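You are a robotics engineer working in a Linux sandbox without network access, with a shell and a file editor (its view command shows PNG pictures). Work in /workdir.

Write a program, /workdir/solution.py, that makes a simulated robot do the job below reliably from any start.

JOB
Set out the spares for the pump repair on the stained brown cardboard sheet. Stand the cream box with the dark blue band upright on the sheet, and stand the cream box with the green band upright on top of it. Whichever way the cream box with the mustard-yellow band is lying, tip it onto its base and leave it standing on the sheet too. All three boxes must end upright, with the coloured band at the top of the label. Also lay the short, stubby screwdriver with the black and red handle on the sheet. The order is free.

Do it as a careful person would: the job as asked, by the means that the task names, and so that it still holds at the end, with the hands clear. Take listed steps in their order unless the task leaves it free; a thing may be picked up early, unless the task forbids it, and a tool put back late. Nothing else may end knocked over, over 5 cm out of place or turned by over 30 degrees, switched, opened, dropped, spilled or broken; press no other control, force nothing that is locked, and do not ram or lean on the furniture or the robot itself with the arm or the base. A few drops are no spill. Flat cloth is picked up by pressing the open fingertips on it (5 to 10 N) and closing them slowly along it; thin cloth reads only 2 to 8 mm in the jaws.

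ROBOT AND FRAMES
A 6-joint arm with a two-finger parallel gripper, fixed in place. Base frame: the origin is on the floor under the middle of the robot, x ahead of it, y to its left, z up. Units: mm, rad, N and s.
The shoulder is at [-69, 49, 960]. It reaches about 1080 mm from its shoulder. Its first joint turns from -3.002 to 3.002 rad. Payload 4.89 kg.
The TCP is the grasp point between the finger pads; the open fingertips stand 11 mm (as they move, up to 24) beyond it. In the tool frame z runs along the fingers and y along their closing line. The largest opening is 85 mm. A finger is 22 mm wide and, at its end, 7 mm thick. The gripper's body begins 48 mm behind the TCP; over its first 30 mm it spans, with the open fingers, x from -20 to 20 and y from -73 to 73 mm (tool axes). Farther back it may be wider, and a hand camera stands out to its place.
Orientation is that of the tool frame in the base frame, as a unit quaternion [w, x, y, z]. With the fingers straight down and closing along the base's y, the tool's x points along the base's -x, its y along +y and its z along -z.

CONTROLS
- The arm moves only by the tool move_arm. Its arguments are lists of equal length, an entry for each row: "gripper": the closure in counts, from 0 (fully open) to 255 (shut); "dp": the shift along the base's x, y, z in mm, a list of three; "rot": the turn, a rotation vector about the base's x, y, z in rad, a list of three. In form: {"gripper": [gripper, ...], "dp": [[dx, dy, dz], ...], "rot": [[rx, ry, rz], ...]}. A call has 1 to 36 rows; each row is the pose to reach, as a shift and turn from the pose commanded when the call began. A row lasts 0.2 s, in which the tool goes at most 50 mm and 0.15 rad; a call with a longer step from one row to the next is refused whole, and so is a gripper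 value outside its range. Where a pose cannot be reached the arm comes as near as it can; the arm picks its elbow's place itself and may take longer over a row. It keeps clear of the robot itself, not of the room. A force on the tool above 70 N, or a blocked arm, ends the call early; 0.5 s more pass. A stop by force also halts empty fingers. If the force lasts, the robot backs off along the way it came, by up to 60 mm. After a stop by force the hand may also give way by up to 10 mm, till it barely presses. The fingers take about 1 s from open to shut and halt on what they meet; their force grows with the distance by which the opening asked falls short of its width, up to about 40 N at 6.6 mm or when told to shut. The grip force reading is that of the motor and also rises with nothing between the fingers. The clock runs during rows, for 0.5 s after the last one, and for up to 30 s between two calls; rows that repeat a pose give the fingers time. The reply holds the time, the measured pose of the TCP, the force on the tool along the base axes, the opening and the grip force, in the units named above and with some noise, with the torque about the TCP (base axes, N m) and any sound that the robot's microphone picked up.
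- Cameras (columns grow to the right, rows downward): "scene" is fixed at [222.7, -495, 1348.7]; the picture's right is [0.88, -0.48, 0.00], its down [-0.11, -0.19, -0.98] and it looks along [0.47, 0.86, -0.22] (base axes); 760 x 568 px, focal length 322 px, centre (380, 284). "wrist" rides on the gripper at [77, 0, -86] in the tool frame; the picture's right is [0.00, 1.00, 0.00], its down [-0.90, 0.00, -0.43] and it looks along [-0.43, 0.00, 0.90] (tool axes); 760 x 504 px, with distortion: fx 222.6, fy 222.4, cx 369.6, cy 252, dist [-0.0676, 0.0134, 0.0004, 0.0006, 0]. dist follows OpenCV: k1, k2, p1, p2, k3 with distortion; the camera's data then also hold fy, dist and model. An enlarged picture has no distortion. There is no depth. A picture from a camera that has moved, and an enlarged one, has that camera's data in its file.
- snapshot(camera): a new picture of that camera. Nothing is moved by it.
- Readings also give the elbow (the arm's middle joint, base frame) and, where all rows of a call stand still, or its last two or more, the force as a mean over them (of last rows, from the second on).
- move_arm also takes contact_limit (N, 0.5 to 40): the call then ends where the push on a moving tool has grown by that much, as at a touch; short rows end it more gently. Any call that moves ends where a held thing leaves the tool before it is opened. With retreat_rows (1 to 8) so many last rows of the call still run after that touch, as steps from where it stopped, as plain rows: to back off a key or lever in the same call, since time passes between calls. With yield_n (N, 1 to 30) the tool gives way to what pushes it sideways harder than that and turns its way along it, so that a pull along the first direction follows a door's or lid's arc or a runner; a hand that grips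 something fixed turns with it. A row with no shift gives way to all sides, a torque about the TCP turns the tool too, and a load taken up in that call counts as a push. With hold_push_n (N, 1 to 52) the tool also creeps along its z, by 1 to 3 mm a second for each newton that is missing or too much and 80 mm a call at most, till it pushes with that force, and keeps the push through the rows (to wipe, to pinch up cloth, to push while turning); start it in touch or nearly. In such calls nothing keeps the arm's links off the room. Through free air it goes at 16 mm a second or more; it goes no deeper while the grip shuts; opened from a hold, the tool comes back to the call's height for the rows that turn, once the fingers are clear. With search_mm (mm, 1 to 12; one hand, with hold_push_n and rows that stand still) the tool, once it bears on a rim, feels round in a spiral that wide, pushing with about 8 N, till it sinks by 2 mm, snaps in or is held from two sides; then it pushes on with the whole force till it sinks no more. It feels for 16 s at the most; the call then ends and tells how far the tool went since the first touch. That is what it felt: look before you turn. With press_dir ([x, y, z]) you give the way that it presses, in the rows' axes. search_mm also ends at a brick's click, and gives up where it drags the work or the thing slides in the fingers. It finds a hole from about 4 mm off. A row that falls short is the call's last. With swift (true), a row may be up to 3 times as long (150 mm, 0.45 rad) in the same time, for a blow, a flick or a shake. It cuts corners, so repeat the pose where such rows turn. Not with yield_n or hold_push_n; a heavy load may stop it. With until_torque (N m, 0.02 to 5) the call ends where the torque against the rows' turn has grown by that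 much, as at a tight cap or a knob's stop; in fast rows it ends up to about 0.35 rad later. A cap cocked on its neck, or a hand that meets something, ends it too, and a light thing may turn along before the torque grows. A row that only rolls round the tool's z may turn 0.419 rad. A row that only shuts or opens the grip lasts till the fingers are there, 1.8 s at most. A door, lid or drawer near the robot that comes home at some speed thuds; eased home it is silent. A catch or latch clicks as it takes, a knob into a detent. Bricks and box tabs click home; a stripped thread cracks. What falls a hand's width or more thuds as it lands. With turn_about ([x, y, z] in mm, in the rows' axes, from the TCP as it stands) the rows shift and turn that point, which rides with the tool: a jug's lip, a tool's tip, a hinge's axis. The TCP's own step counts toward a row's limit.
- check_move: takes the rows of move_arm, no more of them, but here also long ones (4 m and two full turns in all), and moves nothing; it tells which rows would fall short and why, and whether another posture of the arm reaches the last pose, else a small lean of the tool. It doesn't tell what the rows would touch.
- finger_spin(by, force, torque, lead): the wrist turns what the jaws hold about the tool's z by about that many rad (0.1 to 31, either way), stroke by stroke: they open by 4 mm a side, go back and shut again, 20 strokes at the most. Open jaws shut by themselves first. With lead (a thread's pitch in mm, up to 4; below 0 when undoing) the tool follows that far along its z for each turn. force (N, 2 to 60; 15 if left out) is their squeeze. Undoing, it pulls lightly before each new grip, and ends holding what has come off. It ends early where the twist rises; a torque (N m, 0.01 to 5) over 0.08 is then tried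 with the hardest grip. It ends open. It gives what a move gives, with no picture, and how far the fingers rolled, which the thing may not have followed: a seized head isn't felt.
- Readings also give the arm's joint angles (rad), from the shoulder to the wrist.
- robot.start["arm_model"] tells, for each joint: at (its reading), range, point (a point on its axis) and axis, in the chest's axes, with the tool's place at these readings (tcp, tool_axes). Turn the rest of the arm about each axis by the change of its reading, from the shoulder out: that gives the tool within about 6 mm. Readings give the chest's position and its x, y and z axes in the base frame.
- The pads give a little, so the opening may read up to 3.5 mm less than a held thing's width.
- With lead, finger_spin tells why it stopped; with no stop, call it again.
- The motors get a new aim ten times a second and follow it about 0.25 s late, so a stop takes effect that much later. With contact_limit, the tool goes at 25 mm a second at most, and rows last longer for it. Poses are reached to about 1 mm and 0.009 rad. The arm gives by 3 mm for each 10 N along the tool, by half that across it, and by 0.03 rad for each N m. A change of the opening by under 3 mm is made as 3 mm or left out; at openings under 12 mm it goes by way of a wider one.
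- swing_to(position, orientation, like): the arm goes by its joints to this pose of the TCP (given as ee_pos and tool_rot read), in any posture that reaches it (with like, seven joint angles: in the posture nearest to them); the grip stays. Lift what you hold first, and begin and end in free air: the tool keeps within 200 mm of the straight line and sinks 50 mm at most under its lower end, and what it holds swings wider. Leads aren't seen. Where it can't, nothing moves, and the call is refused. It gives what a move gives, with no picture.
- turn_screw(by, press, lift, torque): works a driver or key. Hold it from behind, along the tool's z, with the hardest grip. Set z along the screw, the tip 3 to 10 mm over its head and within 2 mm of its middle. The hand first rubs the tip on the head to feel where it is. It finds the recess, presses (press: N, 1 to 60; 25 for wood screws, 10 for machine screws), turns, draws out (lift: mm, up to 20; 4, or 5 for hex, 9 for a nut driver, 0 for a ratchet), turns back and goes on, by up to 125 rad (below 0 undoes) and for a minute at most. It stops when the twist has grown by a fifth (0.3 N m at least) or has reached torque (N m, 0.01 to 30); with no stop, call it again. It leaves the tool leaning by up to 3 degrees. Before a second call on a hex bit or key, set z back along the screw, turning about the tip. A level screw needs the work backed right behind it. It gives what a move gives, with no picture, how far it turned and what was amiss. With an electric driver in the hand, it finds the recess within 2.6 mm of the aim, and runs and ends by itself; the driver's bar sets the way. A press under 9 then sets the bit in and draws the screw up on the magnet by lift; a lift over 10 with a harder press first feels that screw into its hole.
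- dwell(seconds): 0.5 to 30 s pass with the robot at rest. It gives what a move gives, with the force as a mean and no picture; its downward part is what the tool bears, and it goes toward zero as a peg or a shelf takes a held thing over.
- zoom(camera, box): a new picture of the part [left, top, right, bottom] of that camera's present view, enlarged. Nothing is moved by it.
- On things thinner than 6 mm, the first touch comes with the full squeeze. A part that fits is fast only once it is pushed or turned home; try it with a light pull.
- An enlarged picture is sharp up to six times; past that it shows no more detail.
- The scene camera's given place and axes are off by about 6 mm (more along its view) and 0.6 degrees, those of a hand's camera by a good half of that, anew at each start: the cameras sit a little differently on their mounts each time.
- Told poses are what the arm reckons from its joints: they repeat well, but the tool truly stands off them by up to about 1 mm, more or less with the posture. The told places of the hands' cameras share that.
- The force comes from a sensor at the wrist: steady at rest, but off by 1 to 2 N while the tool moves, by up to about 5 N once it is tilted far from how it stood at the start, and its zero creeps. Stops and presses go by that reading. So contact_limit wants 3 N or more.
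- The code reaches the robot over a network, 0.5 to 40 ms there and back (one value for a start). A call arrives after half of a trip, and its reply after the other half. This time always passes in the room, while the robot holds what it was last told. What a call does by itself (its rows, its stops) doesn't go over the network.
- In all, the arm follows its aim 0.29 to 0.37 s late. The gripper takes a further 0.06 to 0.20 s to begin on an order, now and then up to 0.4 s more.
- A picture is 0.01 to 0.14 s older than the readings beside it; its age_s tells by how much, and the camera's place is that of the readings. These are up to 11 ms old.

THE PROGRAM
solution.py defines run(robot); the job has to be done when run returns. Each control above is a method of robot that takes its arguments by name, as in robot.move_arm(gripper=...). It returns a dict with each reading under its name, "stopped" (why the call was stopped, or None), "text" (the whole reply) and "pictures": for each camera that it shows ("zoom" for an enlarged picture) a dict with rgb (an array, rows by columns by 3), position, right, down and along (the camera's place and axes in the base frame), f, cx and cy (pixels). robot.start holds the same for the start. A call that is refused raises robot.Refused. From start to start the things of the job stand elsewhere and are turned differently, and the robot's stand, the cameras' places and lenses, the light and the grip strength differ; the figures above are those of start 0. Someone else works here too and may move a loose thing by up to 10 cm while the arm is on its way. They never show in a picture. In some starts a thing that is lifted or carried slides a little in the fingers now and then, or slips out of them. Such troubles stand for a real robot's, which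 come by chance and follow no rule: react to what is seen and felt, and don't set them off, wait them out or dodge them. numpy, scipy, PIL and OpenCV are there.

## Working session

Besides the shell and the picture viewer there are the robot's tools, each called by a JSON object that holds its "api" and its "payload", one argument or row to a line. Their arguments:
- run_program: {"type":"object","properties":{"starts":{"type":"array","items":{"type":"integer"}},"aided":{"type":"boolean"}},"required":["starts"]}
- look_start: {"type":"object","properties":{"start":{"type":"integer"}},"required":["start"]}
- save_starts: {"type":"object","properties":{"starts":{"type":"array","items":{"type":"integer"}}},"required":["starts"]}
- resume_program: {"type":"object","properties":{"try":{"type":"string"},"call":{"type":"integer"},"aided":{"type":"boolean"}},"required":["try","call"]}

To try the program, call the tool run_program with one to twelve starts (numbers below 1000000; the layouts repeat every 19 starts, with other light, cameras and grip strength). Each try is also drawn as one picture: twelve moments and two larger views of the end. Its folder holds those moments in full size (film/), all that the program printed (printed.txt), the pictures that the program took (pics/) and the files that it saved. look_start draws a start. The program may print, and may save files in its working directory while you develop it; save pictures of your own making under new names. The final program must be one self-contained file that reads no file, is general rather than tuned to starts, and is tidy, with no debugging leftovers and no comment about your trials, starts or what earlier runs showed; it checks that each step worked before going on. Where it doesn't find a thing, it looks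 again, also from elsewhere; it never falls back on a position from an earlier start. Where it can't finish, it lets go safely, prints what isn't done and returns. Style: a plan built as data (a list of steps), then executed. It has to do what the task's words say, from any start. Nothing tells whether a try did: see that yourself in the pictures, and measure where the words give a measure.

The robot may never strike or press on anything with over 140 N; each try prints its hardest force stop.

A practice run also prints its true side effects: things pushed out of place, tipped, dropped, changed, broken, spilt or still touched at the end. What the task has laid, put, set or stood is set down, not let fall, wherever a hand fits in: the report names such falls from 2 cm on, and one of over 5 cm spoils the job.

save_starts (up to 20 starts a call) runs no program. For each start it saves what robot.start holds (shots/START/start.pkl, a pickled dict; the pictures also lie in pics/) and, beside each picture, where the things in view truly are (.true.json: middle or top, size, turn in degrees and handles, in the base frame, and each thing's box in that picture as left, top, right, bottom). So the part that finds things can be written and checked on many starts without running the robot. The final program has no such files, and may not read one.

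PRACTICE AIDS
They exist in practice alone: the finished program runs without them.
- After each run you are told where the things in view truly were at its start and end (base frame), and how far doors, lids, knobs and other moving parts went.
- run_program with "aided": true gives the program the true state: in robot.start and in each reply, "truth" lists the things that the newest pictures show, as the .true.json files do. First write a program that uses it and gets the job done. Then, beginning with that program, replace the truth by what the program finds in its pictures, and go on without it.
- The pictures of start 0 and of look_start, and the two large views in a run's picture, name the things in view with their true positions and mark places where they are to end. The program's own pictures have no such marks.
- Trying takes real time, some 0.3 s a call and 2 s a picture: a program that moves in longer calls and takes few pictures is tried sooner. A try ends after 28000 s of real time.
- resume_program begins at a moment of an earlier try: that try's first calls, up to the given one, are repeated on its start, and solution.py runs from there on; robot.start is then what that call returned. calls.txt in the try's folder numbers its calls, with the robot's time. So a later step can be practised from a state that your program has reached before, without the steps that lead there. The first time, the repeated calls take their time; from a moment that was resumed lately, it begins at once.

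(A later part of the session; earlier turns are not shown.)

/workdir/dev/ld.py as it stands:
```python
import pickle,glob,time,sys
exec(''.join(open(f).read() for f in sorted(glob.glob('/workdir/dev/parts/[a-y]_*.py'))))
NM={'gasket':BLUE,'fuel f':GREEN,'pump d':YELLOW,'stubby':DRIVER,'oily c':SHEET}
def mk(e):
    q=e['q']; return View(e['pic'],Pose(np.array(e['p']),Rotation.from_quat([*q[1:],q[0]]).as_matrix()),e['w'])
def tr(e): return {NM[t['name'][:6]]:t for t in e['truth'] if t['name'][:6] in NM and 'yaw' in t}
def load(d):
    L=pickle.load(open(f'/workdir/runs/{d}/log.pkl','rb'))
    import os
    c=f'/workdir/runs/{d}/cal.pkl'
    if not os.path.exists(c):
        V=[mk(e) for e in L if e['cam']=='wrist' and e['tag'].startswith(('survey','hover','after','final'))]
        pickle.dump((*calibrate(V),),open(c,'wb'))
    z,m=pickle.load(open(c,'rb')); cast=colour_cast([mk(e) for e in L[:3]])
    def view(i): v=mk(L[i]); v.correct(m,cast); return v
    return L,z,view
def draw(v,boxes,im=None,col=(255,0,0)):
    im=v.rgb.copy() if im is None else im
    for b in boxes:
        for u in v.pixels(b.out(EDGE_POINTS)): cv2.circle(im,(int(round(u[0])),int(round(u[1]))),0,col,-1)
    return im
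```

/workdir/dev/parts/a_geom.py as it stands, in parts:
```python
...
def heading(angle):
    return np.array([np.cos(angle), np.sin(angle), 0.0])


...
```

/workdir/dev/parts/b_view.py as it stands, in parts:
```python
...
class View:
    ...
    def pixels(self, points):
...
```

```bash
cd /workdir; cat dev/parts/b_view.py dev/parts/c_boxes.py
```

```text
# ---------------------------------------------------------------------------------- pictures

def ramp(value, zero, one):
    return np.clip((value - zero) / (one - zero), 0, 1)


def sample(image, uv):
    """The image's values at the given pixel positions."""
    flat = np.nan_to_num(uv).reshape(-1, 2).astype(np.float32)
    rows = np.resize(flat, (len(flat) // 1024 + 1, 1024, 2))
    values = cv2.remap(image, rows, None, cv2.INTER_LINEAR, borderMode=cv2.BORDER_REPLICATE)
    return values.reshape(-1, *image.shape[2:])[:len(flat)].reshape(uv.shape[:-1] + image.shape[2:])


class View:
    """A wrist picture with its camera, and maps of the colours that matter."""

    def __init__(self, picture, hand, opening):
        self.rgb = np.asarray(picture["rgb"])
        axes = np.column_stack([picture[k] for k in ("right", "down", "along")])
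        self.told = Pose(np.array(picture["position"], float), Rotation.from_matrix(axes).as_matrix())
        self.camera = self.told
        self.hand = hand
        self.focal = np.array([picture["f"], picture.get("fy", picture["f"])], float)
        self.centre = np.array([picture["cx"], picture["cy"]], float) - 0.5
        self.dist = np.array(picture.get("dist", np.zeros(5)), float)
        self.opening = opening
        self.correct(np.zeros(6), np.zeros(3))

    def mounted(self, mount):
        return self.told @ Pose(mount[:3], turn(mount[3:]))

    def correct(self, mount, cast):
        """Apply the camera's mounting error and take out its colour cast."""
        self.camera = self.mounted(mount)
        self.free = self._free_of_hand()
        smooth = cv2.GaussianBlur(self.rgb.astype(np.float32), (0, 0), 0.7)
        self.tone = (np.log(smooth + 6) - cast).astype(np.float32)
        rg, gb = self.tone[..., 0] - self.tone[..., 1], self.tone[..., 1] - self.tone[..., 2]
        white = np.percentile(self.tone[..., 1][self.free > 0], 90)
        light = self.tone.max(2) - white
        self.chroma = np.dstack([rg, gb])
        self.paint = (rg < -0.6) & (gb < 0.1) & (gb > -0.45) & (light > -0.6) & (self.free > 0)
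        self.cream = (ramp(rg, -0.45, -0.25) * ramp(rg, 0.24, 0.14) * ramp(gb, -0.03, 0.03)
                      * ramp(gb, 0.42, 0.3) * ramp(light, -1.5, -1.1))
        self.brown = ramp(rg, -0.15, -0.05) * ramp(rg, 0.5, 0.4) * ramp(gb, 0.25, 0.35)
        self.red = ramp(rg, 0.3, 0.55) * ramp(gb, 0.4, 0.25)
        self.black = ramp(light, -0.25, -0.55) * ramp(rg, -0.6, -0.35) * ramp(rg, 0.5, 0.3) * ramp(gb, 0.35, 0.2)

    def pixels(self, points):
        local = self.camera.into(points)
        x, y = np.moveaxis(local[..., :2] / np.maximum(local[..., 2:], 1e-3), -1, 0)
        k1, k2, p1, p2, k3 = self.dist
        r = np.minimum(x * x + y * y, 25)
        radial = 1 + r * (k1 + r * (k2 + r * k3))
        bent = np.stack([x * radial + 2 * p1 * x * y + p2 * (r + 2 * x * x),
                         y * radial + 2 * p2 * x * y + p1 * (r + 2 * y * y)], -1)
        return np.clip(bent * self.focal + self.centre, -5000, 5000)

    def local_rays(self, uv):
        ideal = cv2.undistortPointsIter(((uv - self.centre) / self.focal).reshape(-1, 1, 2), np.eye(3),
                                        self.dist, None, None, (cv2.TERM_CRITERIA_COUNT, 30, 0))
        return unit(np.c_[ideal.reshape(-1, 2), np.ones(len(uv))])

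    def shows(self, points, boxes=()):
        """Which points are in the picture, and neither behind the hand nor behind a box."""
        flat = points.reshape(-1, 3)
        seen = sample(self.free, self.pixels(flat)) > 0.99
        return (seen & ~hidden_by(boxes, self.camera.p, flat)).reshape(points.shape[:-1])

    def _free_of_hand(self):
        free = np.zeros(self.rgb.shape[:2], np.float32)
        free[3:-3, 3:-3] = 1
        w, tip = self.opening / 2, finger_reach(self.opening)
        parts = [grid([-24, 24], [-34, 34], [-47, -80])]
        for side in (-1, 1):
            pad = grid([-12, 12], [w - 1.5, w + 10], [tip, tip - 40])
            link = np.vstack([grid([-20, 20], [w - 2, w + 22], [tip - 39]), grid([-20, 20], [4, 68], [-76])])
            parts += [pad * [1, side, 1], link * [1, side, 1]]
        for part in parts:
            outline = cv2.convexHull(self.pixels(self.hand.out(part)).round().astype(np.int32))
            cv2.fillConvexPoly(free, outline, 0)
        return cv2.erode(free, np.ones((5, 5), np.uint8))


def onto_plane(camera, local_rays, z):
    rays = local_rays @ camera.R.T
    return camera.p + rays * ((z - camera.p[2]) / rays[:, 2:])


def shared_marks(views):
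    """Marks on the bench's paint that two views share: (view, rays, view, rays) for each pair."""
    sift, found = cv2.SIFT_create(contrastThreshold=0.015), []
    for view in views:
        on_paint = (cv2.blur(view.paint.astype(np.float32), (21, 21)) > 0.4) & (view.free > 0)
        marks, codes = sift.detectAndCompute(view.rgb[..., 1:].mean(2).astype(np.uint8), on_paint.astype(np.uint8))
        if len(marks) > 10:
            found.append((view, view.local_rays(np.array([m.pt for m in marks]) - 0.25), codes))
    pairs = []
    for (a, rays_a, codes_a), (b, rays_b, codes_b) in itertools.combinations(found, 2):
        good = [m for m, n in cv2.BFMatcher().knnMatch(codes_a, codes_b, k=2) if m.distance < 0.8 * n.distance]
        if good and np.linalg.norm(a.told.p - b.told.p) > 60:
            pairs.append((a, rays_a[[m.queryIdx for m in good]], b, rays_b[[m.trainIdx for m in good]]))
    return pairs


def calibrate(views):
    """The bench's height and the camera's mounting error, or None if too few marks are seen."""
    pairs = shared_marks(views)
    if not pairs:
        return None

    def misses(z, mount):
        return np.vstack([onto_plane(a.mounted(mount), ra, z) - onto_plane(b.mounted(mount), rb, z)
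                          for a, ra, b, rb in pairs])[:, :2]

    def agreeing(z, mount, within):
        return np.linalg.norm(misses(z, mount), axis=1) < within

    heights = np.arange(300.0, min(v.told.p[2] for v in views) - 100, 4)
    fit = np.r_[max(heights, key=lambda z: agreeing(z, np.zeros(6), 12).sum()), np.zeros(6)]
    spread = np.array([4, 4, 4, 0.007, 0.007, 0.007])
    for within in (20, 6, 3):
        keep = agreeing(fit[0], fit[1:], within)
        if keep.sum() < 30:
            return None
        fit = least_squares(lambda f: np.r_[misses(f[0], f[1:])[keep].ravel(), 2 * f[1:] / spread], fit,
                            loss="soft_l1", x_scale=np.r_[4, spread]).x
    return fit[0], fit[1:]


def colour_cast(views):
    """The camera's tint in log RGB, judged by the bench's blue paint."""
    rg, gb = np.median(np.vstack([v.chroma[v.paint] for v in views]), axis=0) - (-0.86, -0.115)
    return np.array([rg, 0.0, -gb])


# ------------------------------------------------------------------------------ finding boxes

def _edge_samples():
    """Points along a box's edges, with each edge's direction and the normals of its two faces."""
    axes, rows = np.eye(3), []
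    for along, i, j in ((0, 1, 2), (1, 2, 0), (2, 0, 1)):
        for a, b, t in grid([-1, 1], [-1, 1], np.linspace(-0.9, 0.9, 12)):
            rows.append([(a * axes[i] + b * axes[j] + t * axes[along]) * BOX_HALF,
                         axes[along], a * axes[i], b * axes[j]])
    return np.moveaxis(np.array(rows), 1, 0)


def _face_samples():
    """Points within a box's faces, with the faces' normals."""
    axes, rows, spots = np.eye(3), [], np.linspace(-0.8, 0.8, 5)
    for across, i, j in ((0, 1, 2), (1, 2, 0), (2, 0, 1)):
        for side, a, b in grid([-1, 1], spots, spots):
            rows.append([(side * axes[across] + a * axes[i] + b * axes[j]) * BOX_HALF, side * axes[across]])
    return np.moveaxis(np.array(rows), 1, 0)


EDGE_POINTS, EDGE_DIRECTIONS, EDGE_FACE_A, EDGE_FACE_B = _edge_samples()
FACE_POINTS, FACE_NORMALS = _face_samples()
HALF_TURNS = [np.eye(3)] + [turn(np.pi * axis) for axis in np.eye(3)]
RESTING = [np.eye(3), turn(Y * np.pi / 2), turn(X * np.pi / 2)]     # standing, on a side, on a face
BAND_POINTS = grid(np.linspace(-36, 36, 9), [-BOX_HALF[1]], [42, 45, 48])
BAND_CHROMA = {BLUE: (-0.4, -0.36), GREEN: (-0.6, 0.28), YELLOW: (0.24, 0.8)}
GOOD_FIT = 0.6


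def edge_profiles(view, box, others, reach):
    """For the box's visible edge points: how strong an edge the picture has at each step across."""
    to_eye = unit(box.into(view.camera.p) - EDGE_POINTS)
    facing_a, facing_b = (to_eye * EDGE_FACE_A).sum(1), (to_eye * EDGE_FACE_B).sum(1)
    index = np.flatnonzero((np.maximum(facing_a, facing_b) > 0.1) & view.shows(box.out(EDGE_POINTS), others))
    points = box.out(EDGE_POINTS[index])
    uv = view.pixels(points)
    normal = unit(view.pixels(points + EDGE_DIRECTIONS[index] @ box.R.T) - uv + 1e-9) @ [[0, 1], [-1, 0]]
    normal *= np.sign(((uv - view.pixels(box.p)) * normal).sum(1, keepdims=True) + 1e-9)
    steps = np.arange(-reach - 2, reach + 2.5)
    line = uv[:, None] + steps[:, None] * normal[:, None]
    tangent = (normal @ [[0, 1], [-1, 0]])[:, None]
    tone = sum(sample(view.tone, line + t * tangent) for t in (-1.5, 0, 1.5)) / 3
    contrast = np.linalg.norm(tone[:, 3:-1] - tone[:, 1:-3], axis=2)
    cream = sample(view.cream, line)
    outline = (np.minimum(facing_a, facing_b) < 0)[index, None]
    beside = np.where(outline, cream[:, :-4], np.maximum(cream[:, :-4], cream[:, 4:]))
    return index, uv, normal, contrast * (sample(view.free, line[:, 2:-2]) > 0.99), beside


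def edge_matches(view, box, others, reach):
    """Pair each visible edge point with the likeliest edge pixel within reach."""
    index, uv, normal, contrast, beside = edge_profiles(view, box, others, reach + 1)
    before, here, after = contrast[:, :-2], contrast[:, 1:-1], contrast[:, 2:]
    steps = np.arange(-reach, reach + 0.5)
    strength = (here >= before) * (here >= after) * here / (here + 0.1) * (0.4 + 0.6 * beside[:, 1:-1])
    best = np.arange(len(index)), np.argmax(strength * np.exp(-0.4 * (steps / reach) ** 2), 1)
    bend = np.minimum(before[best] - 2 * here[best] + after[best], -1e-6)
    offset = steps[best[1]] + np.clip((before[best] - after[best]) / (2 * bend), -0.5, 0.5)
    return index, uv + offset[:, None] * normal, normal, strength[best] * (here[best] > 0.05)


def box_score(views, box, others):
    """From 0 to 1: how well the pictures bear out the box's edges and its cream faces."""
    edges, faces = [], []
    for view in views:
        index, found, normal, strength = edge_matches(view, box, others, 3)
        miss = ((view.pixels(box.out(EDGE_POINTS[index])) - found) * normal).sum(1)
        allowed = 1.0 + view.focal[0] / np.linalg.norm(box.p - view.camera.p) * 0.7
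        edges.append(ramp(np.abs(miss), allowed + 1, allowed - 0.5) * ramp(strength, 0.1, 0.3))
        points = box.out(FACE_POINTS)
        facing = (unit(box.into(view.camera.p) - FACE_POINTS) * FACE_NORMALS).sum(1)
        seen = (facing > 0.25) & view.shows(points, others)
        printed = np.abs(FACE_NORMALS[seen, 1])
        faces.append(np.minimum(sample(view.cream, view.pixels(points[seen])) + 0.5 * printed, 1))
    edges, faces = np.concatenate(edges), np.concatenate(faces)
    if len(edges) < 20 or len(faces) < 10:
        return 0.0
    return edges.mean() * ramp(faces.mean(), 0.3, 0.9)


def fit_box(views, box, others, freedom, reaches=(10, 6, 4, 3, 2)):
    """Move a box onto its edges in the pictures. Each row of freedom is a shift and a turn about
    its middle, as large as is to be expected."""
    def moved(amounts):
        twist = amounts @ freedom
        return Pose(box.p + twist[:3], turn(twist[3:]) @ box.R)

    amounts = np.zeros(len(freedom))
    for reach in reaches:
        matches = [(view, *edge_matches(view, moved(amounts), others, reach)) for view in views]
        strength = np.concatenate([m[4] for m in matches])

        def misses(a):
            pose = moved(a)
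            return np.concatenate([((view.pixels(pose.out(EDGE_POINTS[index])) - found) * normal).sum(1)
                                   for view, index, found, normal, _ in matches])

        base, step = misses(amounts), np.zeros(len(freedom))
        slope = np.column_stack([misses(amounts + 0.01 * e) - base for e in np.eye(len(freedom))]) / 0.01
        for scale in (0.6 * reach, 0.4 * reach, 0.3 * reach, 0.3 * reach):
            weight = strength / (1 + ((base + slope @ step) / scale) ** 2) ** 2
            normal_matrix = slope.T @ (slope * weight[:, None]) + 10 * np.eye(len(freedom))
            step = -np.linalg.solve(normal_matrix, slope.T @ (base * weight) + 10 * amounts)
        amounts = amounts + step
    return moved(amounts)


def resting_freedom(rise=0.5):
    """What is unknown of a box that rests on something level."""
    return np.diag([15, 15, rise, 0.004, 0.004, 0.2])


def held_freedom(hand):
    """What is unknown of a box between the pads: it can slide and pivot on them."""
    return np.kron(np.eye(2), hand.R.T) * np.array([[12], [1.5], [12], [0.015], [0.25], [0.015]])


def top_candidates(views, area, z, half):
    """Places and headings at which a level cream rectangle at height z shows best in all views."""
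    cell = 4.0
    xs, ys = (np.arange(lo, hi, cell) for lo, hi in zip(*area))
    points = grid(xs, ys, [z]).reshape(len(xs), len(ys), 3)
    cream, count, tensor = np.ones(points.shape[:2], np.float32), 0, 0
    for view in views:
        uv = view.pixels(points)
        seen = (sample(view.free, uv) > 0.99).astype(np.float32)
        cream = np.minimum(cream, np.maximum(sample(view.cream, uv), 1 - seen))
        tone = sample(view.tone, uv)
        gx, gy = (cv2.Sobel(tone, cv2.CV_32F, *d, scale=0.25) for d in ((0, 1), (1, 0)))
        moments = np.dstack([(gx * gx).sum(2), (gx * gy).sum(2), (gy * gy).sum(2)])
        tensor = tensor + moments * (seen / (moments[..., 0] + moments[..., 2] + 0.03))[..., None]
        count = count + seen
    tensor = cv2.GaussianBlur((tensor / np.maximum(count, 1)[..., None]).astype(np.float32), (0, 0), 0.6)
    cream *= count > 0
    centres = np.argwhere(cv2.blur(cream, (13, 13)) > 0.55)
    if not len(centres):
        return []
    spots, scores, angles = np.linspace(-0.85, 0.85, 7), [], np.arange(0, np.pi, np.pi / 30)
    for angle in angles:
        axes = turn(UP * angle)[:2, :2]

        def at(image, local):
            return sample(image, (centres[:, None] + local * half @ axes.T / cell)[..., ::-1])

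        sides = []
        for local, (nx, ny) in ((grid([1], spots), axes[:, 0]), (grid(spots, [1]), axes[:, 1])):
            sides += [at(tensor, sign * local).mean(1) @ [nx * nx, 2 * nx * ny, ny * ny] for sign in (-1, 1)]
        scores.append(np.prod(np.array(sides) + 0.08, 0) ** 0.25 * at(cream, grid(spots, spots)).mean(1))
    best_angle, best, found = np.argmax(scores, 0), np.max(scores, 0), []
    while best.max() > 0.2 and len(found) < 5:
        k = np.argmax(best)
        found.append((best[k], points[tuple(centres[k])], angles[best_angle[k]]))
        best[np.linalg.norm(centres - centres[k], axis=1) * cell < 25] = 0
    return found


def without(things, thing):
    return [other for other in things if other is not thing]


def boxes_overlap(a, b):
    return block_distance(a.into(b.out(block_points(BOX_HALF - 2))), BOX_HALF).min() < -8


def raised(box, bench):
    return box.p[2] - half_height(box) > bench + 45


def stands_on(top, box):
    return (abs(top.p[2] - half_height(top) - box.p[2] - half_height(box)) < 12
            and np.linalg.norm((top.p - box.p)[:2]) < 70)


def find_support(views, top, bench, others, expected):
    """The box under a raised one, found by its sides, with its score."""
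    foot = top.p - UP * half_height(top)
    resting = RESTING[0] if foot[2] - bench > 102 else RESTING[1]
    level = top.R[:, np.argmin(np.abs(top.R[2]))]
    guesses = [Pose(foot + [dx, dy, -np.abs(resting[2]) @ BOX_HALF], turn(UP * (bearing(level) + angle)) @ resting)
               for dx, dy, angle in grid([-18, 0, 18], [-18, 0, 18], [0, np.pi / 2])]
    guesses += [box for box in expected if stands_on(top, box)]
    fits = [fit_box(views, guess, others, resting_freedom(), (6, 4, 3, 2)) for guess in guesses]
    return max(((box_score(views, fit, others), fit) for fit in fits), key=lambda pair: pair[0])


def find_boxes(views, area, bench, expected):
    """Up to three boxes that rest on the bench or on each other; which is which is left open."""
    guesses = []
    for level, resting in itertools.product((0, 90, 110), RESTING):
        half = np.abs(resting) @ BOX_HALF
        z = bench + SHEET_THICKNESS / 2 + level + 2 * half[2]
        for score, top, angle in top_candidates(views, area, z, half[:2]):
            guesses.append((score, Pose(top - UP * half[2], turn(UP * angle) @ resting)))
    guesses.sort(key=lambda pair: -pair[0])
    freedom = resting_freedom(rise=2.5)
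    fits = [fit_box(views, guess, [], freedom, (5, 4, 3, 2)) for guess in expected + [g for _, g in guesses[:16]]]
    boxes = []
    while fits and len(boxes) < len(BOXES):
        scores = [box_score(views, fit, boxes) for fit in fits]
        if max(scores) < GOOD_FIT:
            break
        boxes.append(fits[int(np.argmax(scores))])
        fits = [fit for fit in fits if not boxes_overlap(fit, boxes[-1])]
    for top in [box for box in boxes if raised(box, bench)]:
        boxes = [box for box in boxes if not stands_on(top, box)]
        score, support = find_support(views, top, bench, boxes, expected)
        boxes = boxes + [support] if score > 0.5 else [box for box in boxes if box is not top]
    boxes = [fit_box(views, box, without(boxes, box), freedom, (3, 2)) for box in boxes]
    return sorted(boxes, key=lambda box: -box_score(views, box, without(boxes, box)))[:len(BOXES)]


def read_band(views, box, others):
    """Which box this is, and its pose with the band at the top of the label; None if not seen."""
    best, best_share = None, 0.55
    for half_turn in HALF_TURNS:
        pose = Pose(box.p, box.R @ half_turn)
        points, chroma = pose.out(BAND_POINTS), [np.zeros((0, 2))]
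        for view in views:
            width = np.linalg.norm(np.subtract(*view.pixels(pose.out(grid([0], [-BOX_HALF[1]], [38, 55])))))
            if unit(view.camera.p - points.mean(0)) @ -pose.R[:, 1] > 0.25 and width > 3.5:
                chroma.append(sample(view.chroma, view.pixels(points[view.shows(points, others)])))
        chroma = np.vstack(chroma)
        for name, colour in BAND_CHROMA.items():
            along = chroma @ colour / np.dot(colour, colour)
            alike = (along > 0.5) & (unit(chroma + 1e-9) @ unit(np.array(colour)) > 0.87)
            if len(alike) >= 12 and alike.mean() > best_share:
                best, best_share = (name, pose), alike.mean()
    return best
```

```bash
cd /workdir; cat dev/parts/d_flat.py; cat dev/t_drv.py; cat dev/show.py; cat solution.py
```

```text
# ------------------------------------------------------- finding the screwdriver and the sheet

# Rings round the handle, as (x, radius): the red cap, the black grip and the red collar.
CAP = np.array([(-20.5, 9.0), (-18.0, 13.5), (-15.5, 15.5)])
GRIP = np.array([(-11.0, 17.0), (-4.0, 17.3), (3.0, 17.0), (10.0, 16.0), (18.0, 13.5)])
COLLAR = np.array([(24.0, 13.0), (26.5, 13.2), (29.0, 12.5)])
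SHAFT = np.array([(x, 0.0) for x in (46.0, 54.0, 62.0, 68.0)])
GOOD_DRIVER = 0.4


def driver_scores(views, places, z, boxes):
    """From 0 to 1, for each row (x, y, heading): how well the pictures show the screwdriver there."""
    centre = np.c_[places[:, :2], np.full(len(places), z)]
    axis = np.c_[np.cos(places[:, 2]), np.sin(places[:, 2]), np.zeros(len(places))]
    total, weights = 0, 0
    for view in views:
        to_eye = view.camera.p - centre
        side = unit(np.cross(axis, to_eye))
        front = np.cross(side, axis)

        def mean(image, rings, angles=(-1.05, -0.5, 0, 0.5, 1.05)):
            (x, r), angle = np.repeat(rings, len(angles), 0).T[..., None], np.tile(angles, len(rings))[:, None]
            points = (centre[:, None] + x * axis[:, None]
                      + r * (np.cos(angle) * front[:, None] + np.sin(angle) * side[:, None]))
            return sample(image, view.pixels(points)).mean(1)

        beside = mean(view.black + view.red, np.vstack([GRIP, COLLAR]) + [0, 4], (-np.pi / 2, np.pi / 2))
        colours = (mean(view.red, CAP) + 0.1) * (mean(view.red, COLLAR) + 0.1) * mean(view.black, GRIP) ** 2 / 1.21
        score = colours ** 0.4 * (1 - 0.6 * np.minimum(beside, 1)) * (0.9 + 0.1 * mean(view.black, SHAFT, (0,)))
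        ends = centre[:, None] + np.array([[-20], [30]]) * axis[:, None]
        weight = view.shows(ends, boxes).all(1) / (to_eye ** 2).sum(1)
        total, weights = total + score * weight, weights + weight
    return total / np.maximum(weights, 1e-12)


def find_driver(views, area, z, boxes):
    """The screwdriver's pose, sought round each red patch within the area; None if not seen."""
    patches = []
    for view in views:
        centres = cv2.connectedComponentsWithStats((view.red * view.free > 0.4).astype(np.uint8))[3][1:]
        for point in onto_plane(view.camera, view.local_rays(centres), z + 6) if len(centres) else ():
            inside = (point[:2] > area[0]).all() and (point[:2] < area[1]).all()
            if inside and all(np.linalg.norm(point - other) > 10 for other in patches):
                patches.append(point)
    dx, dy, along, angle = grid([-7, 0, 7], [-7, 0, 7], [-18, 26], np.arange(0, 2 * np.pi, np.pi / 12)).T
    best, best_score = None, GOOD_DRIVER
    for x, y, _ in patches[:60]:
        places = np.c_[x + dx - along * np.cos(angle), y + dy - along * np.sin(angle), angle]
        scores = driver_scores(views, places, z, boxes)
        if scores.max() < 0.5 * best_score:
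            continue
        place = places[np.argmax(scores)]
        fit = minimize(lambda p: -driver_scores(views, p[None], z, boxes)[0], place, method="Nelder-Mead",
                       options={"initial_simplex": place + np.vstack([np.zeros(3), np.diag([4, 4, 0.15])]),
                                "xatol": 0.05, "fatol": 1e-3})
        if -fit.fun > best_score:
            best, best_score = Pose(np.array([*fit.x[:2], z]), turn(UP * fit.x[2])), -fit.fun
    return best


class Region:
    """A level patch, kept as the distance to its outline, positive inside."""
    CELL = 2.5

    def __init__(self, mask, corner):
        self.pose = Pose(corner, np.eye(3))
        mask = np.pad(mask[1:-1, 1:-1], 1)
        inside, outside = ndimage.distance_transform_edt(mask), ndimage.distance_transform_edt(~mask)
        self.field = ((inside - outside + np.where(mask, -0.5, 0.5)) * self.CELL).astype(np.float32)

    @classmethod
    def cells(cls, area, z):
        xs, ys = (np.arange(lo, hi, cls.CELL) for lo, hi in zip(*area))
        return grid(xs, ys, [z]).reshape(len(xs), len(ys), 3)

    def depth(self, points):
        return sample(self.field, self.pose.into(points)[..., 1::-1] / self.CELL)

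    def points(self, least, most=np.inf, stride=1):
        """Points of the patch whose depth lies in the given range."""
        field = self.field[::stride, ::stride]
        cells = np.argwhere((field >= least) & (field <= most)) * stride * self.CELL
        return self.pose.out(np.c_[cells, np.zeros(len(cells))])


def brownness(views, points, boxes):
    """How brown the points look, and whether any view shows them."""
    seen = np.array([view.shows(points, boxes) for view in views])
    brown = np.array([sample(view.brown, view.pixels(points)) for view in views])
    return (brown * seen).sum(0) / np.maximum(seen.sum(0), 1), seen.any(0)


def find_sheet(views, area, bench, boxes):
    """The largest brown patch at the bench's height, if it is seen whole; else None."""
    cells = Region.cells(area, bench + SHEET_THICKNESS)
    brown, seen = brownness(views, cells, boxes)
    labels, count = ndimage.label(ndimage.binary_opening(brown > 0.55, iterations=2))
    if not count:
        return None
    mask = ndimage.binary_fill_holes(labels == 1 + np.argmax(np.bincount(labels.ravel())[1:]))
    rim = ndimage.binary_dilation(mask, iterations=3) & ~mask
    if mask.sum() * Region.CELL ** 2 < 20000 or seen[rim].mean() < 0.95:
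        return None
    return Region(mask, cells[0, 0])


def track_sheet(views, sheet, boxes):
    """Move the sheet's outline to where the pictures show it. Tells whether they do."""
    rim = np.vstack([sheet.points(1, 12, 2), sheet.points(-12, -1, 2)])[::2]
    sign, middle = np.sign(sheet.depth(rim)), rim.mean(0)
    cells = Region.cells((rim.min(0)[:2] - 140, rim.max(0)[:2] + 140), middle[2])
    brown, seen = brownness(views, cells, boxes)
    evidence = np.dstack([(2 * brown - 1) * seen, seen]).astype(np.float32)

    def motion(m):
        return Pose(middle + [m[0], m[1], 0], turn(UP * m[2])) @ Pose(-middle, np.eye(3))

    def agreement(m):
        votes, count = sample(evidence, (motion(m).out(rim) - cells[0, 0])[:, 1::-1] / Region.CELL).T
        return votes @ sign / max(count.sum(), 0.35 * len(rim))

    def refine(m):
        simplex = m + np.vstack([np.zeros(3), np.diag([4, 4, 0.03])])
        return minimize(lambda v: -agreement(v), m, method="Nelder-Mead", options={"initial_simplex": simplex}).x

    best = refine(np.zeros(3))
    if agreement(best) < 0.7:
        shifts = np.arange(-120, 121, 12)
        best = refine(max(grid(shifts, shifts, np.arange(-0.6, 0.61, 0.1)), key=agreement))
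    if agreement(best) < 0.6:
        return False
    sheet.pose = motion(best) @ sheet.pose
    return True


def find_bare_bench(views, area, bench):
    """The part of the bench where nothing but paint and its small marks are seen."""
    cells = Region.cells(area, bench)
    seen = np.array([view.shows(cells) for view in views])
    paint = np.array([sample(view.paint.astype(np.float32), view.pixels(cells)) for view in views])
    share = (paint * seen).sum(0) / np.maximum(seen.sum(0), 1)
    return Region(cv2.blur(share, (9, 9)) > 0.4, cells[0, 0])


exec(open('dev/ld.py').read())
area=(np.array([100,-100]),np.array([1100,1000]))
for s in range(1,13):
    L,z,view=load(f'005_start{s}')
    V=[view(i) for i in (0,1,2)]; T=tr(L[0]); t=time.time()
    B=find_boxes(V,area,z,[]); o=''
    for b in B:
        n=min([k for k in T if k in BOXES],key=lambda k:np.linalg.norm(T[k]['centre']-b.p)); r=read_band(V,b,without(B,b))
        o+=' %s%s%.2f%s'%(n[0],(b.p-T[n]['centre']).round().astype(int),box_score(V,b,without(B,b)),r[0][0] if r else '-')
    def rep(V,t,zz,B):
        d=find_driver(V,area,zz,B)
        if d is None: return ' None'
        e=d.into(np.array(t['handles'][0])); return ' |(%.0f,%.0f,%.0f°)%.2f'%(e[0],e[1],np.degrees(wrap(bearing(d.R[:,0])-np.radians(t['yaw']))),driver_scores(V,np.array([[*d.p[:2],bearing(d.R[:,0])]]),zz,B)[0])
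    o+=rep(V,T[DRIVER],z+16.5,B)+rep(V[:1],T[DRIVER],z+16.5,B)
    for i in [k for k,e in enumerate(L) if e['tag']=='hover driver'][-2:]: o+=rep([view(i)],tr(L[i])[DRIVER],z+16.5,[])
    i=[k for k,e in enumerate(L) if e['tag']=='held driver'][0]; o+=rep([view(i)],tr(L[i])[DRIVER],z+16.5,[])
    sh=find_sheet(V,area,z,B); p0=sh.points(0).mean(0); Tf=tr(L[-1])
    Bf=[Pose(np.array(Tf[n]['centre']),turn(UP*np.radians(Tf[n]['yaw']))) for n in BOXES]
    ok=track_sheet([view(len(L)-1)],sh,Bf)
    print(s,o,'sheet',(p0-T[SHEET]['centre'])[:2].round(),ok,(sh.points(0).mean(0)-p0)[:2].round(),'%.1fs'%(time.time()-t))
import pickle,sys,numpy as np,cv2
ims=[]
for a in sys.argv[3:]:
    d,i=a.split(':'); L=pickle.load(open(f'runs/{d}/log.pkl','rb')); im=L[int(i)]['pic']['rgb'][:504].copy()
    cv2.putText(im,a,(5,20),0,.6,(255,255,0),2); ims.append(cv2.resize(im,None,fx=float(sys.argv[2]),fy=float(sys.argv[2]),interpolation=cv2.INTER_AREA))
c=int(sys.argv[1])
while len(ims)%c: ims.append(ims[0]*0)
cv2.imwrite('/tmp/m.png',np.vstack([np.hstack(ims[i:i+c]) for i in range(0,len(ims),c)])[...,::-1])
import numpy as np, cv2, pickle, time
from scipy.spatial.transform import Rotation as Rot
UP=np.array([0,0,1.])
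def unit(v): v=np.asarray(v,float); return v/np.linalg.norm(v)
def q2R(q): return Rot.from_quat([q[1],q[2],q[3],q[0]]).as_matrix()
def rv(v): return Rot.from_rotvec(v).as_matrix()
def frame(z,y):
    z=unit(z); y=unit(y-z*(y@z)); return np.column_stack([np.cross(y,z),y,z])
class A:
    def __init__(s,robot):
        s.r=robot; s.last=robot.start; s.p=np.array(s.last['ee_pos']); s.R=q2R(s.last['tool_rot']); s.g=0; s.log=[]
    def go(s,p=None,R=None,g=None,step=40,turn=0.12,**kw):
        p=s.p if p is None else np.asarray(p,float); R=s.R if R is None else R
        if g is not None: s.g=g
        d=p-s.p; w=Rot.from_matrix(R@s.R.T).as_rotvec()
        n=int(max(1,np.ceil(np.linalg.norm(d)/step),np.ceil(np.linalg.norm(w)/turn)))
        k=0
        while k<n:
            m=min(36,n-k)
            t=time.time()
            o=s.r.move_arm(gripper=[int(s.g)]*m,dp=[(d*(i+1)/n).tolist() for i in range(m)],rot=[(w*(i+1)/n).tolist() for i in range(m)],**kw)
            s.last=o; k+=m
            s.p=s.p+d*m/n; s.R=rv(w*m/n)@s.R
            print('go',np.round(p),'|',o['clock'],o['ee_pos'],'F',o['force'],o.get('mean force',''),'M',o['moment'],'w',o['grip_width'],o['grasp_force'],'q',o['joint angles'],o['stopped'],[l for l in o['text'].split('\n') if not l.startswith(('clock','ee_pos','tool_rot','force','moment','grip_w','grasp_f','joint','elbow','chest','mean force'))])
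            if o['stopped'] or 'out of reach' in o['text']:
                s.p=np.array(o['ee_pos']); s.R=q2R(o['tool_rot']); break
        return o
    def snap(s,cam='wrist',box=None):
        o=s.r.snapshot(camera=cam) if box is None else s.r.zoom(camera=cam,box=box)
        s.T=getattr(s,'T',{}); s.T.update({t['name']:t for t in o['truth']})
        s.log.append(dict(pic=list(o['pictures'].values())[0],cam=cam,truth=o['truth'],p=s.last['ee_pos'],q=s.last['tool_rot'],w=s.last['grip_width'],tag=getattr(s,'tag','')))
        print('   snap',len(s.log)-1,[(t['name'][:6],t['centre'],t['yaw'],t['tilt']) for t in o['truth'] if 'yaw' in t and t['name'][:6] in ('gasket','oily c','fuel f','pump d','stubby')])
        return o
def run(robot):
    a=A(robot)
    try: job(a,robot)
    finally: pickle.dump(a.log,open('log.pkl','wb'))
def job(a,robot):
    a.T={t['name']:t for t in robot.start['truth']}
    B,G,Y,S,SH='gasket set box','fuel filter box','pump diaphragm box','stubby screwdriver','oily cardboard sheet'
    C=lambda n:np.array(a.T[n]['centre'],float)
    ax=lambda n:np.array([np.cos(np.radians(a.T[n]['yaw'])),np.sin(np.radians(a.T[n]['yaw'])),0])
    u=np.array([.7071,-.7071,0]); v=np.array([.7071,.7071,0])
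    at=lambda p,z:np.array([p[0],p[1],z])
    R0=frame(-UP,-u)
    mid=(C(Y)+C(SH))/2
    a.tag='survey'
    a.go(at(mid-50*v,1150),R0); a.snap()
    a.go(at(C(Y)+30*v,1100),rv(UP*1.2)@R0); a.snap()
    a.go(at(C(SH)+80*v,1080),rv(-UP*1.5)@R0); a.snap()
    cnt=lambda w:int(round(255*(1-w/85.3)))
    def hold(g): 
        a.go(g=g); a.go(); 
    def top(n,dest,z,g):
        a.tag='hover '+n
        for k in range(3):
            c=C(n); R=frame(-UP,np.cross(UP,ax(n)))
            a.go(at(a.p,max(a.p[2],1050))); a.go(at(c,1050),R); a.go(c+UP*(55+30)); a.snap()
            if np.linalg.norm(C(n)-c)<3: break
        a.go(c+UP*27,contact_limit=8)
        hold(g); a.tag='held '+n; a.snap()
        a.go(a.p+UP*25,step=15); a.go(); a.snap()
        R=frame(-UP,v)
        zc=max(a.p[2],z+82+25)
        zc=max(zc,985); a.go(at(a.p,zc)); a.go(at(dest(),zc),R); a.go(); a.snap()
        a.go(at(dest(),z+82+15)); a.go(at(dest(),z+82-8),contact_limit=4,step=4); a.go(); a.snap()
        hold(0); a.go(a.p+UP*70); a.tag='after '+n; a.snap()
    W=[64,62,60,0][int(robot.start['ee_pos'][0]*10)%4]; print('ASKED',W)
    top(B,lambda:C(SH)+25*u-35*v,765,cnt(W))
    a.tag='hover yellow'
    for k in range(3):
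        c=C(Y); e=rv(-UP*0.035)@u; y=np.cross(UP,e); z=unit(-e-UP); R=frame(z,y)
        if R[2,0]<0: R=frame(z,-y)
        tcp=c+e*25+UP*15
        a.go(at(a.p,1050)); a.go(at(tcp-75*z,1050),R); a.go(tcp-75*z); a.snap()
        if np.linalg.norm(C(Y)-c)<3: break
    a.go(tcp,contact_limit=8); hold(cnt(W)); a.tag='held yellow'; a.snap()
    a.go(a.p+UP*50,step=15); a.go(); a.snap()
    R2=rv(-y*np.pi/2)@R
    a.go(a.p+UP*15,R2); a.go(); a.snap()
    d=C(SH)-105*u+55*v
    a.go(at(d,765+80+35)); a.snap()
    a.go(at(d,765+80-8),contact_limit=4,step=4); a.go(); a.snap('scene')
    hold(0); a.go(a.p-a.R[:,2]*75); a.tag='after yellow'; a.snap()
    a.go(at(a.p,1080)); 
    a.tag='hover driver'
    for k in range(3):
        h=np.array(a.T[S]['handles'][0]); e=ax(S); y=np.cross(UP,e)
        rad=unit(at(h,0)-[60,0,0]); lean=np.clip((np.linalg.norm(at(h,0)-[60,0,0])-870)/240,0,0.5)
        z=-UP*np.cos(lean)+rad*np.sin(lean)
        R=frame(z,y)
        if R[:,0]@rad>0: R=frame(z,-y)
        a.go(at(h-200*z,1050),R,g=cnt(58)); a.go(h-130*z); a.snap(); a.go(h-60*z); a.snap()
        if np.linalg.norm(a.T[S]['handles'][0]-h)<3: break
    a.go(h+UP*6,contact_limit=6); hold(cnt(26)); a.tag='held driver'; a.snap()
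    a.go(a.p-z*30); a.go(); a.snap()
    d=C(SH)-60*u-45*v
    a.go(at(a.p-100*rad,1000)); a.go(at(d-40*u,1000),frame(-UP,v if a.R[:,1]@v>0 else -v)); a.go(at(d-40*u,900)); a.snap()
    a.go(at(d-40*u,810)); a.go(at(d-40*u,775),contact_limit=4,step=4)
    hold(cnt(58)); a.go(at(a.p,1080),g=0); top(G,lambda:C(B),875,cnt(W)); a.go(at(a.p,1100)); a.tag='final'
    a.go(at(C(SH)-80*v,1100),R0); a.snap()
```

```bash
cd /workdir; python -c "
import pickle
L=pickle.load(open('runs/005_start2/log.pkl','rb'))
for i,e in enumerate(L): print(i,e['cam'],e['tag'],e['p'])
"; python dev/show.py 2 1 005_start2:0 005_start2:1 005_start2:2 005_start2:15; cat start0/pics/000_wrist.json | head -50
```

```text
0 wrist survey [93.9, 377.9, 1251.2]
1 wrist survey [506.4, 526.2, 1101.2]
2 wrist survey [737.5, 232.3, 1080.7]
3 wrist hover gasket set box [413.9, 575.7, 1010.5]
4 wrist held gasket set box [413.7, 575.7, 952.5]
5 wrist held gasket set box [413.4, 575.4, 977.6]
6 wrist held gasket set box [674.0, 133.5, 985.8]
7 wrist held gasket set box [674.4, 133.7, 858.9]
8 wrist after gasket set box [673.8, 133.5, 929.1]
9 wrist hover yellow [538.0, 447.9, 873.8]
10 wrist held yellow [502.0, 486.4, 823.5]
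11 wrist held yellow [501.5, 486.5, 870.4]
12 wrist held yellow [501.6, 486.9, 885.5]
13 wrist held yellow [644.3, 289.2, 880.1]
14 scene held yellow [644.7, 289.6, 849.4]
15 wrist after yellow [609.1, 327.2, 903.5]
16 wrist hover driver [599.6, 420.1, 905.7]
17 wrist hover driver [599.4, 419.9, 836.4]
18 wrist held driver [599.3, 419.9, 782.2]
19 wrist held driver [599.1, 419.8, 812.4]
20 wrist held driver [578.8, 214.0, 900.2]
21 wrist hover fuel filter box [403.1, 587.9, 900.6]
22 wrist held fuel filter box [402.8, 587.5, 843.0]
23 wrist held fuel filter box [402.6, 587.3, 866.7]
24 wrist held fuel filter box [674.0, 133.3, 985.2]
25 wrist held fuel filter box [674.2, 133.0, 961.3]
26 wrist after fuel filter box [674.0, 133.4, 1031.3]
27 wrist final [624.5, 119.8, 1099.1]
{"position": [15.7, 465.7, 1319.5], "right": [0.0005, 1.0, 0.0002], "down": [0.9028, -0.0006, 0.4301], "along": [0.4301, 0.0, -0.9028], "f": 222.6, "cx": 369.6, "cy": 252.0, "fy": 222.4, "dist": [-0.0676, 0.0134, 0.0004, 0.0006, 0], "model": "radial", "age_s": 0.082}
```

View /tmp/m.png

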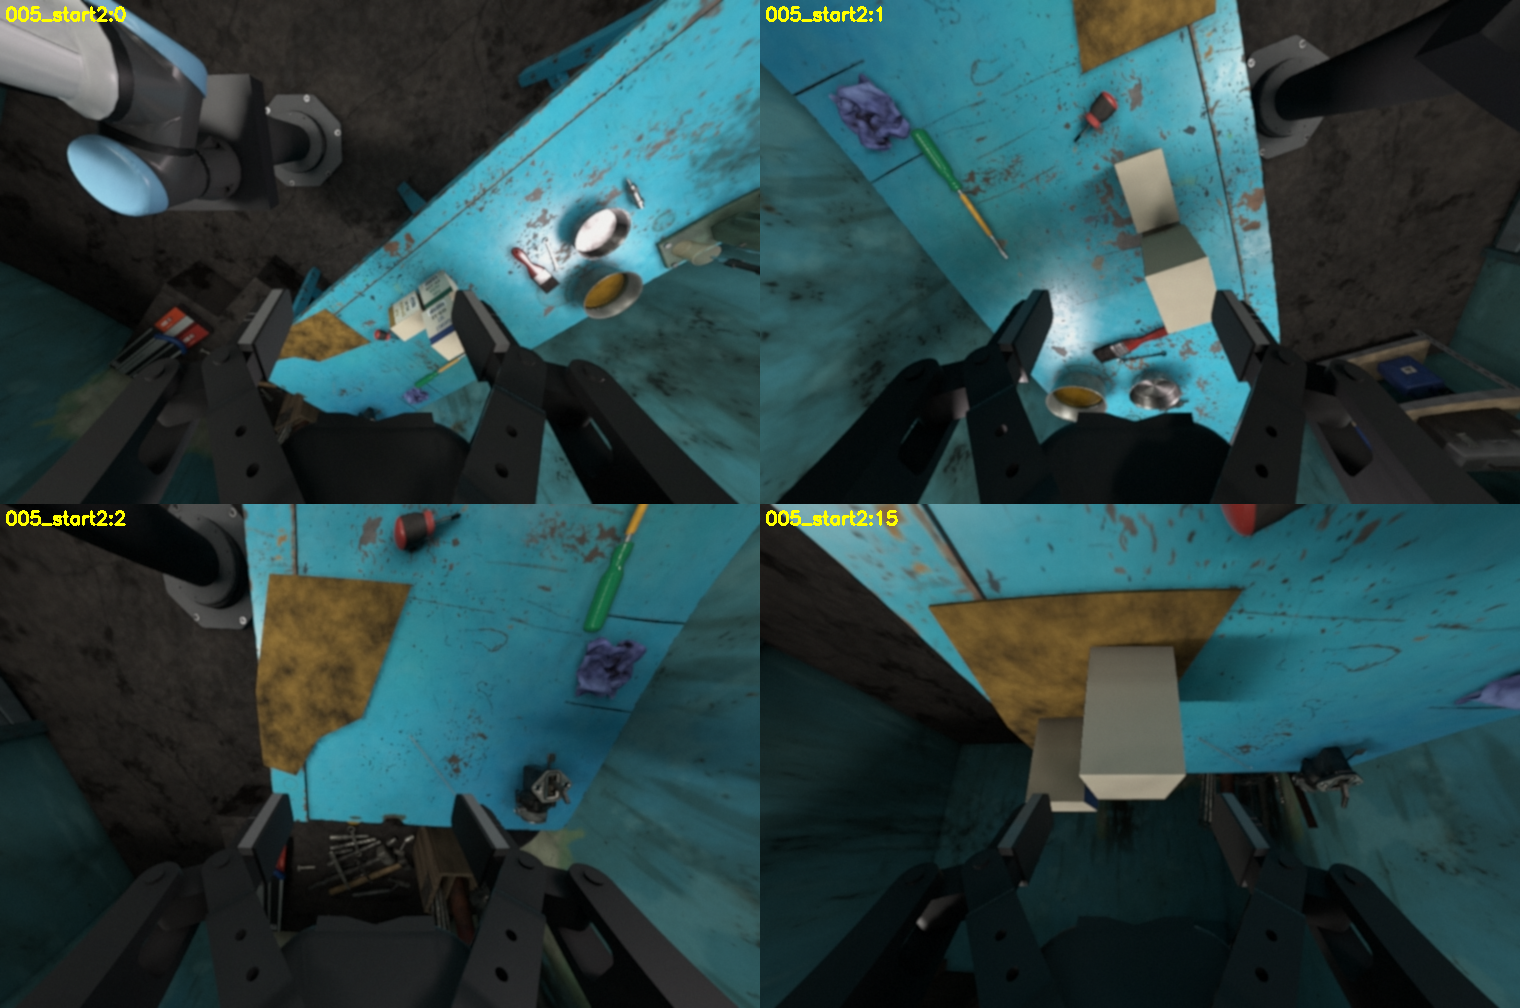

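View /workdir/start0/pics/000_scene.png

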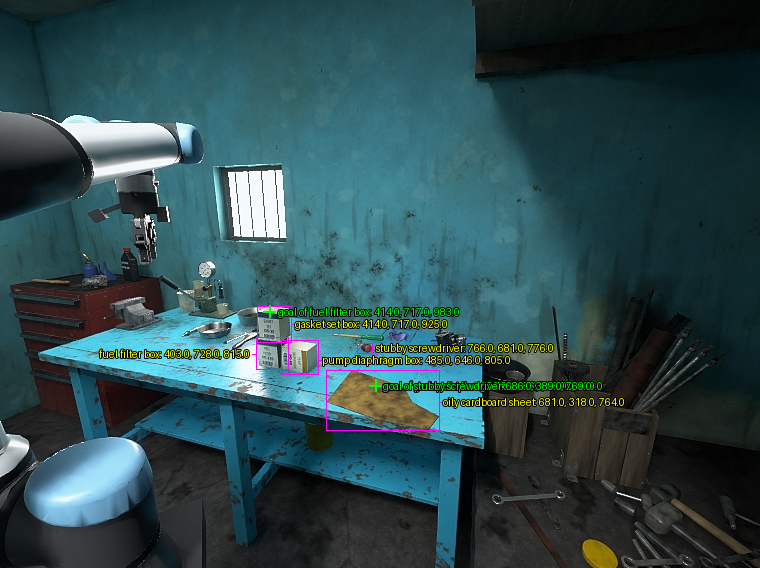

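View /workdir/start0/pics/000_wrist.png

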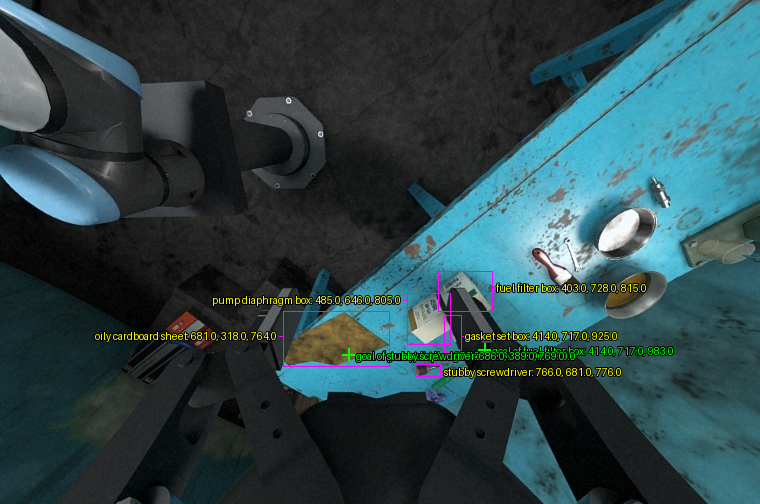

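```bash
cd /workdir; cat > dev/crop_drv.py <<'E'
exec(open('dev/ld.py').read())
rows=[]
for s in range(1,13):
    L,z,view=load(f'005_start{s}')
    idx=[1]+[k for k,e in enumerate(L) if e['tag']=='hover driver'][-2:]+[k for k,e in enumerate(L) if e['tag']=='held driver'][:2]
    row=[]
    for i in idx:
        v=view(i); T=tr(L[i])
        if DRIVER not in T: row.append(np.zeros((140,140,3),np.uint8)); continue
        h=np.array(T[DRIVER]['handles'][0]); c=h+heading(np.radians(T[DRIVER]['yaw']))*20; u=v.pixels(c); r=70*222/np.linalg.norm(c-v.camera.p)
        M=np.array([[70/r,0,70-u[0]*70/r],[0,70/r,70-u[1]*70/r]])
        row.append(cv2.warpAffine(v.rgb,M,(140,140),flags=cv2.INTER_CUBIC))
    rows.append(np.hstack(row))
cv2.imwrite('/tmp/m.png',np.hstack([np.vstack(rows[:6]),np.vstack(rows[6:])])[...,::-1])
E
python dev/crop_drv.py
```

```text
(no output)
```

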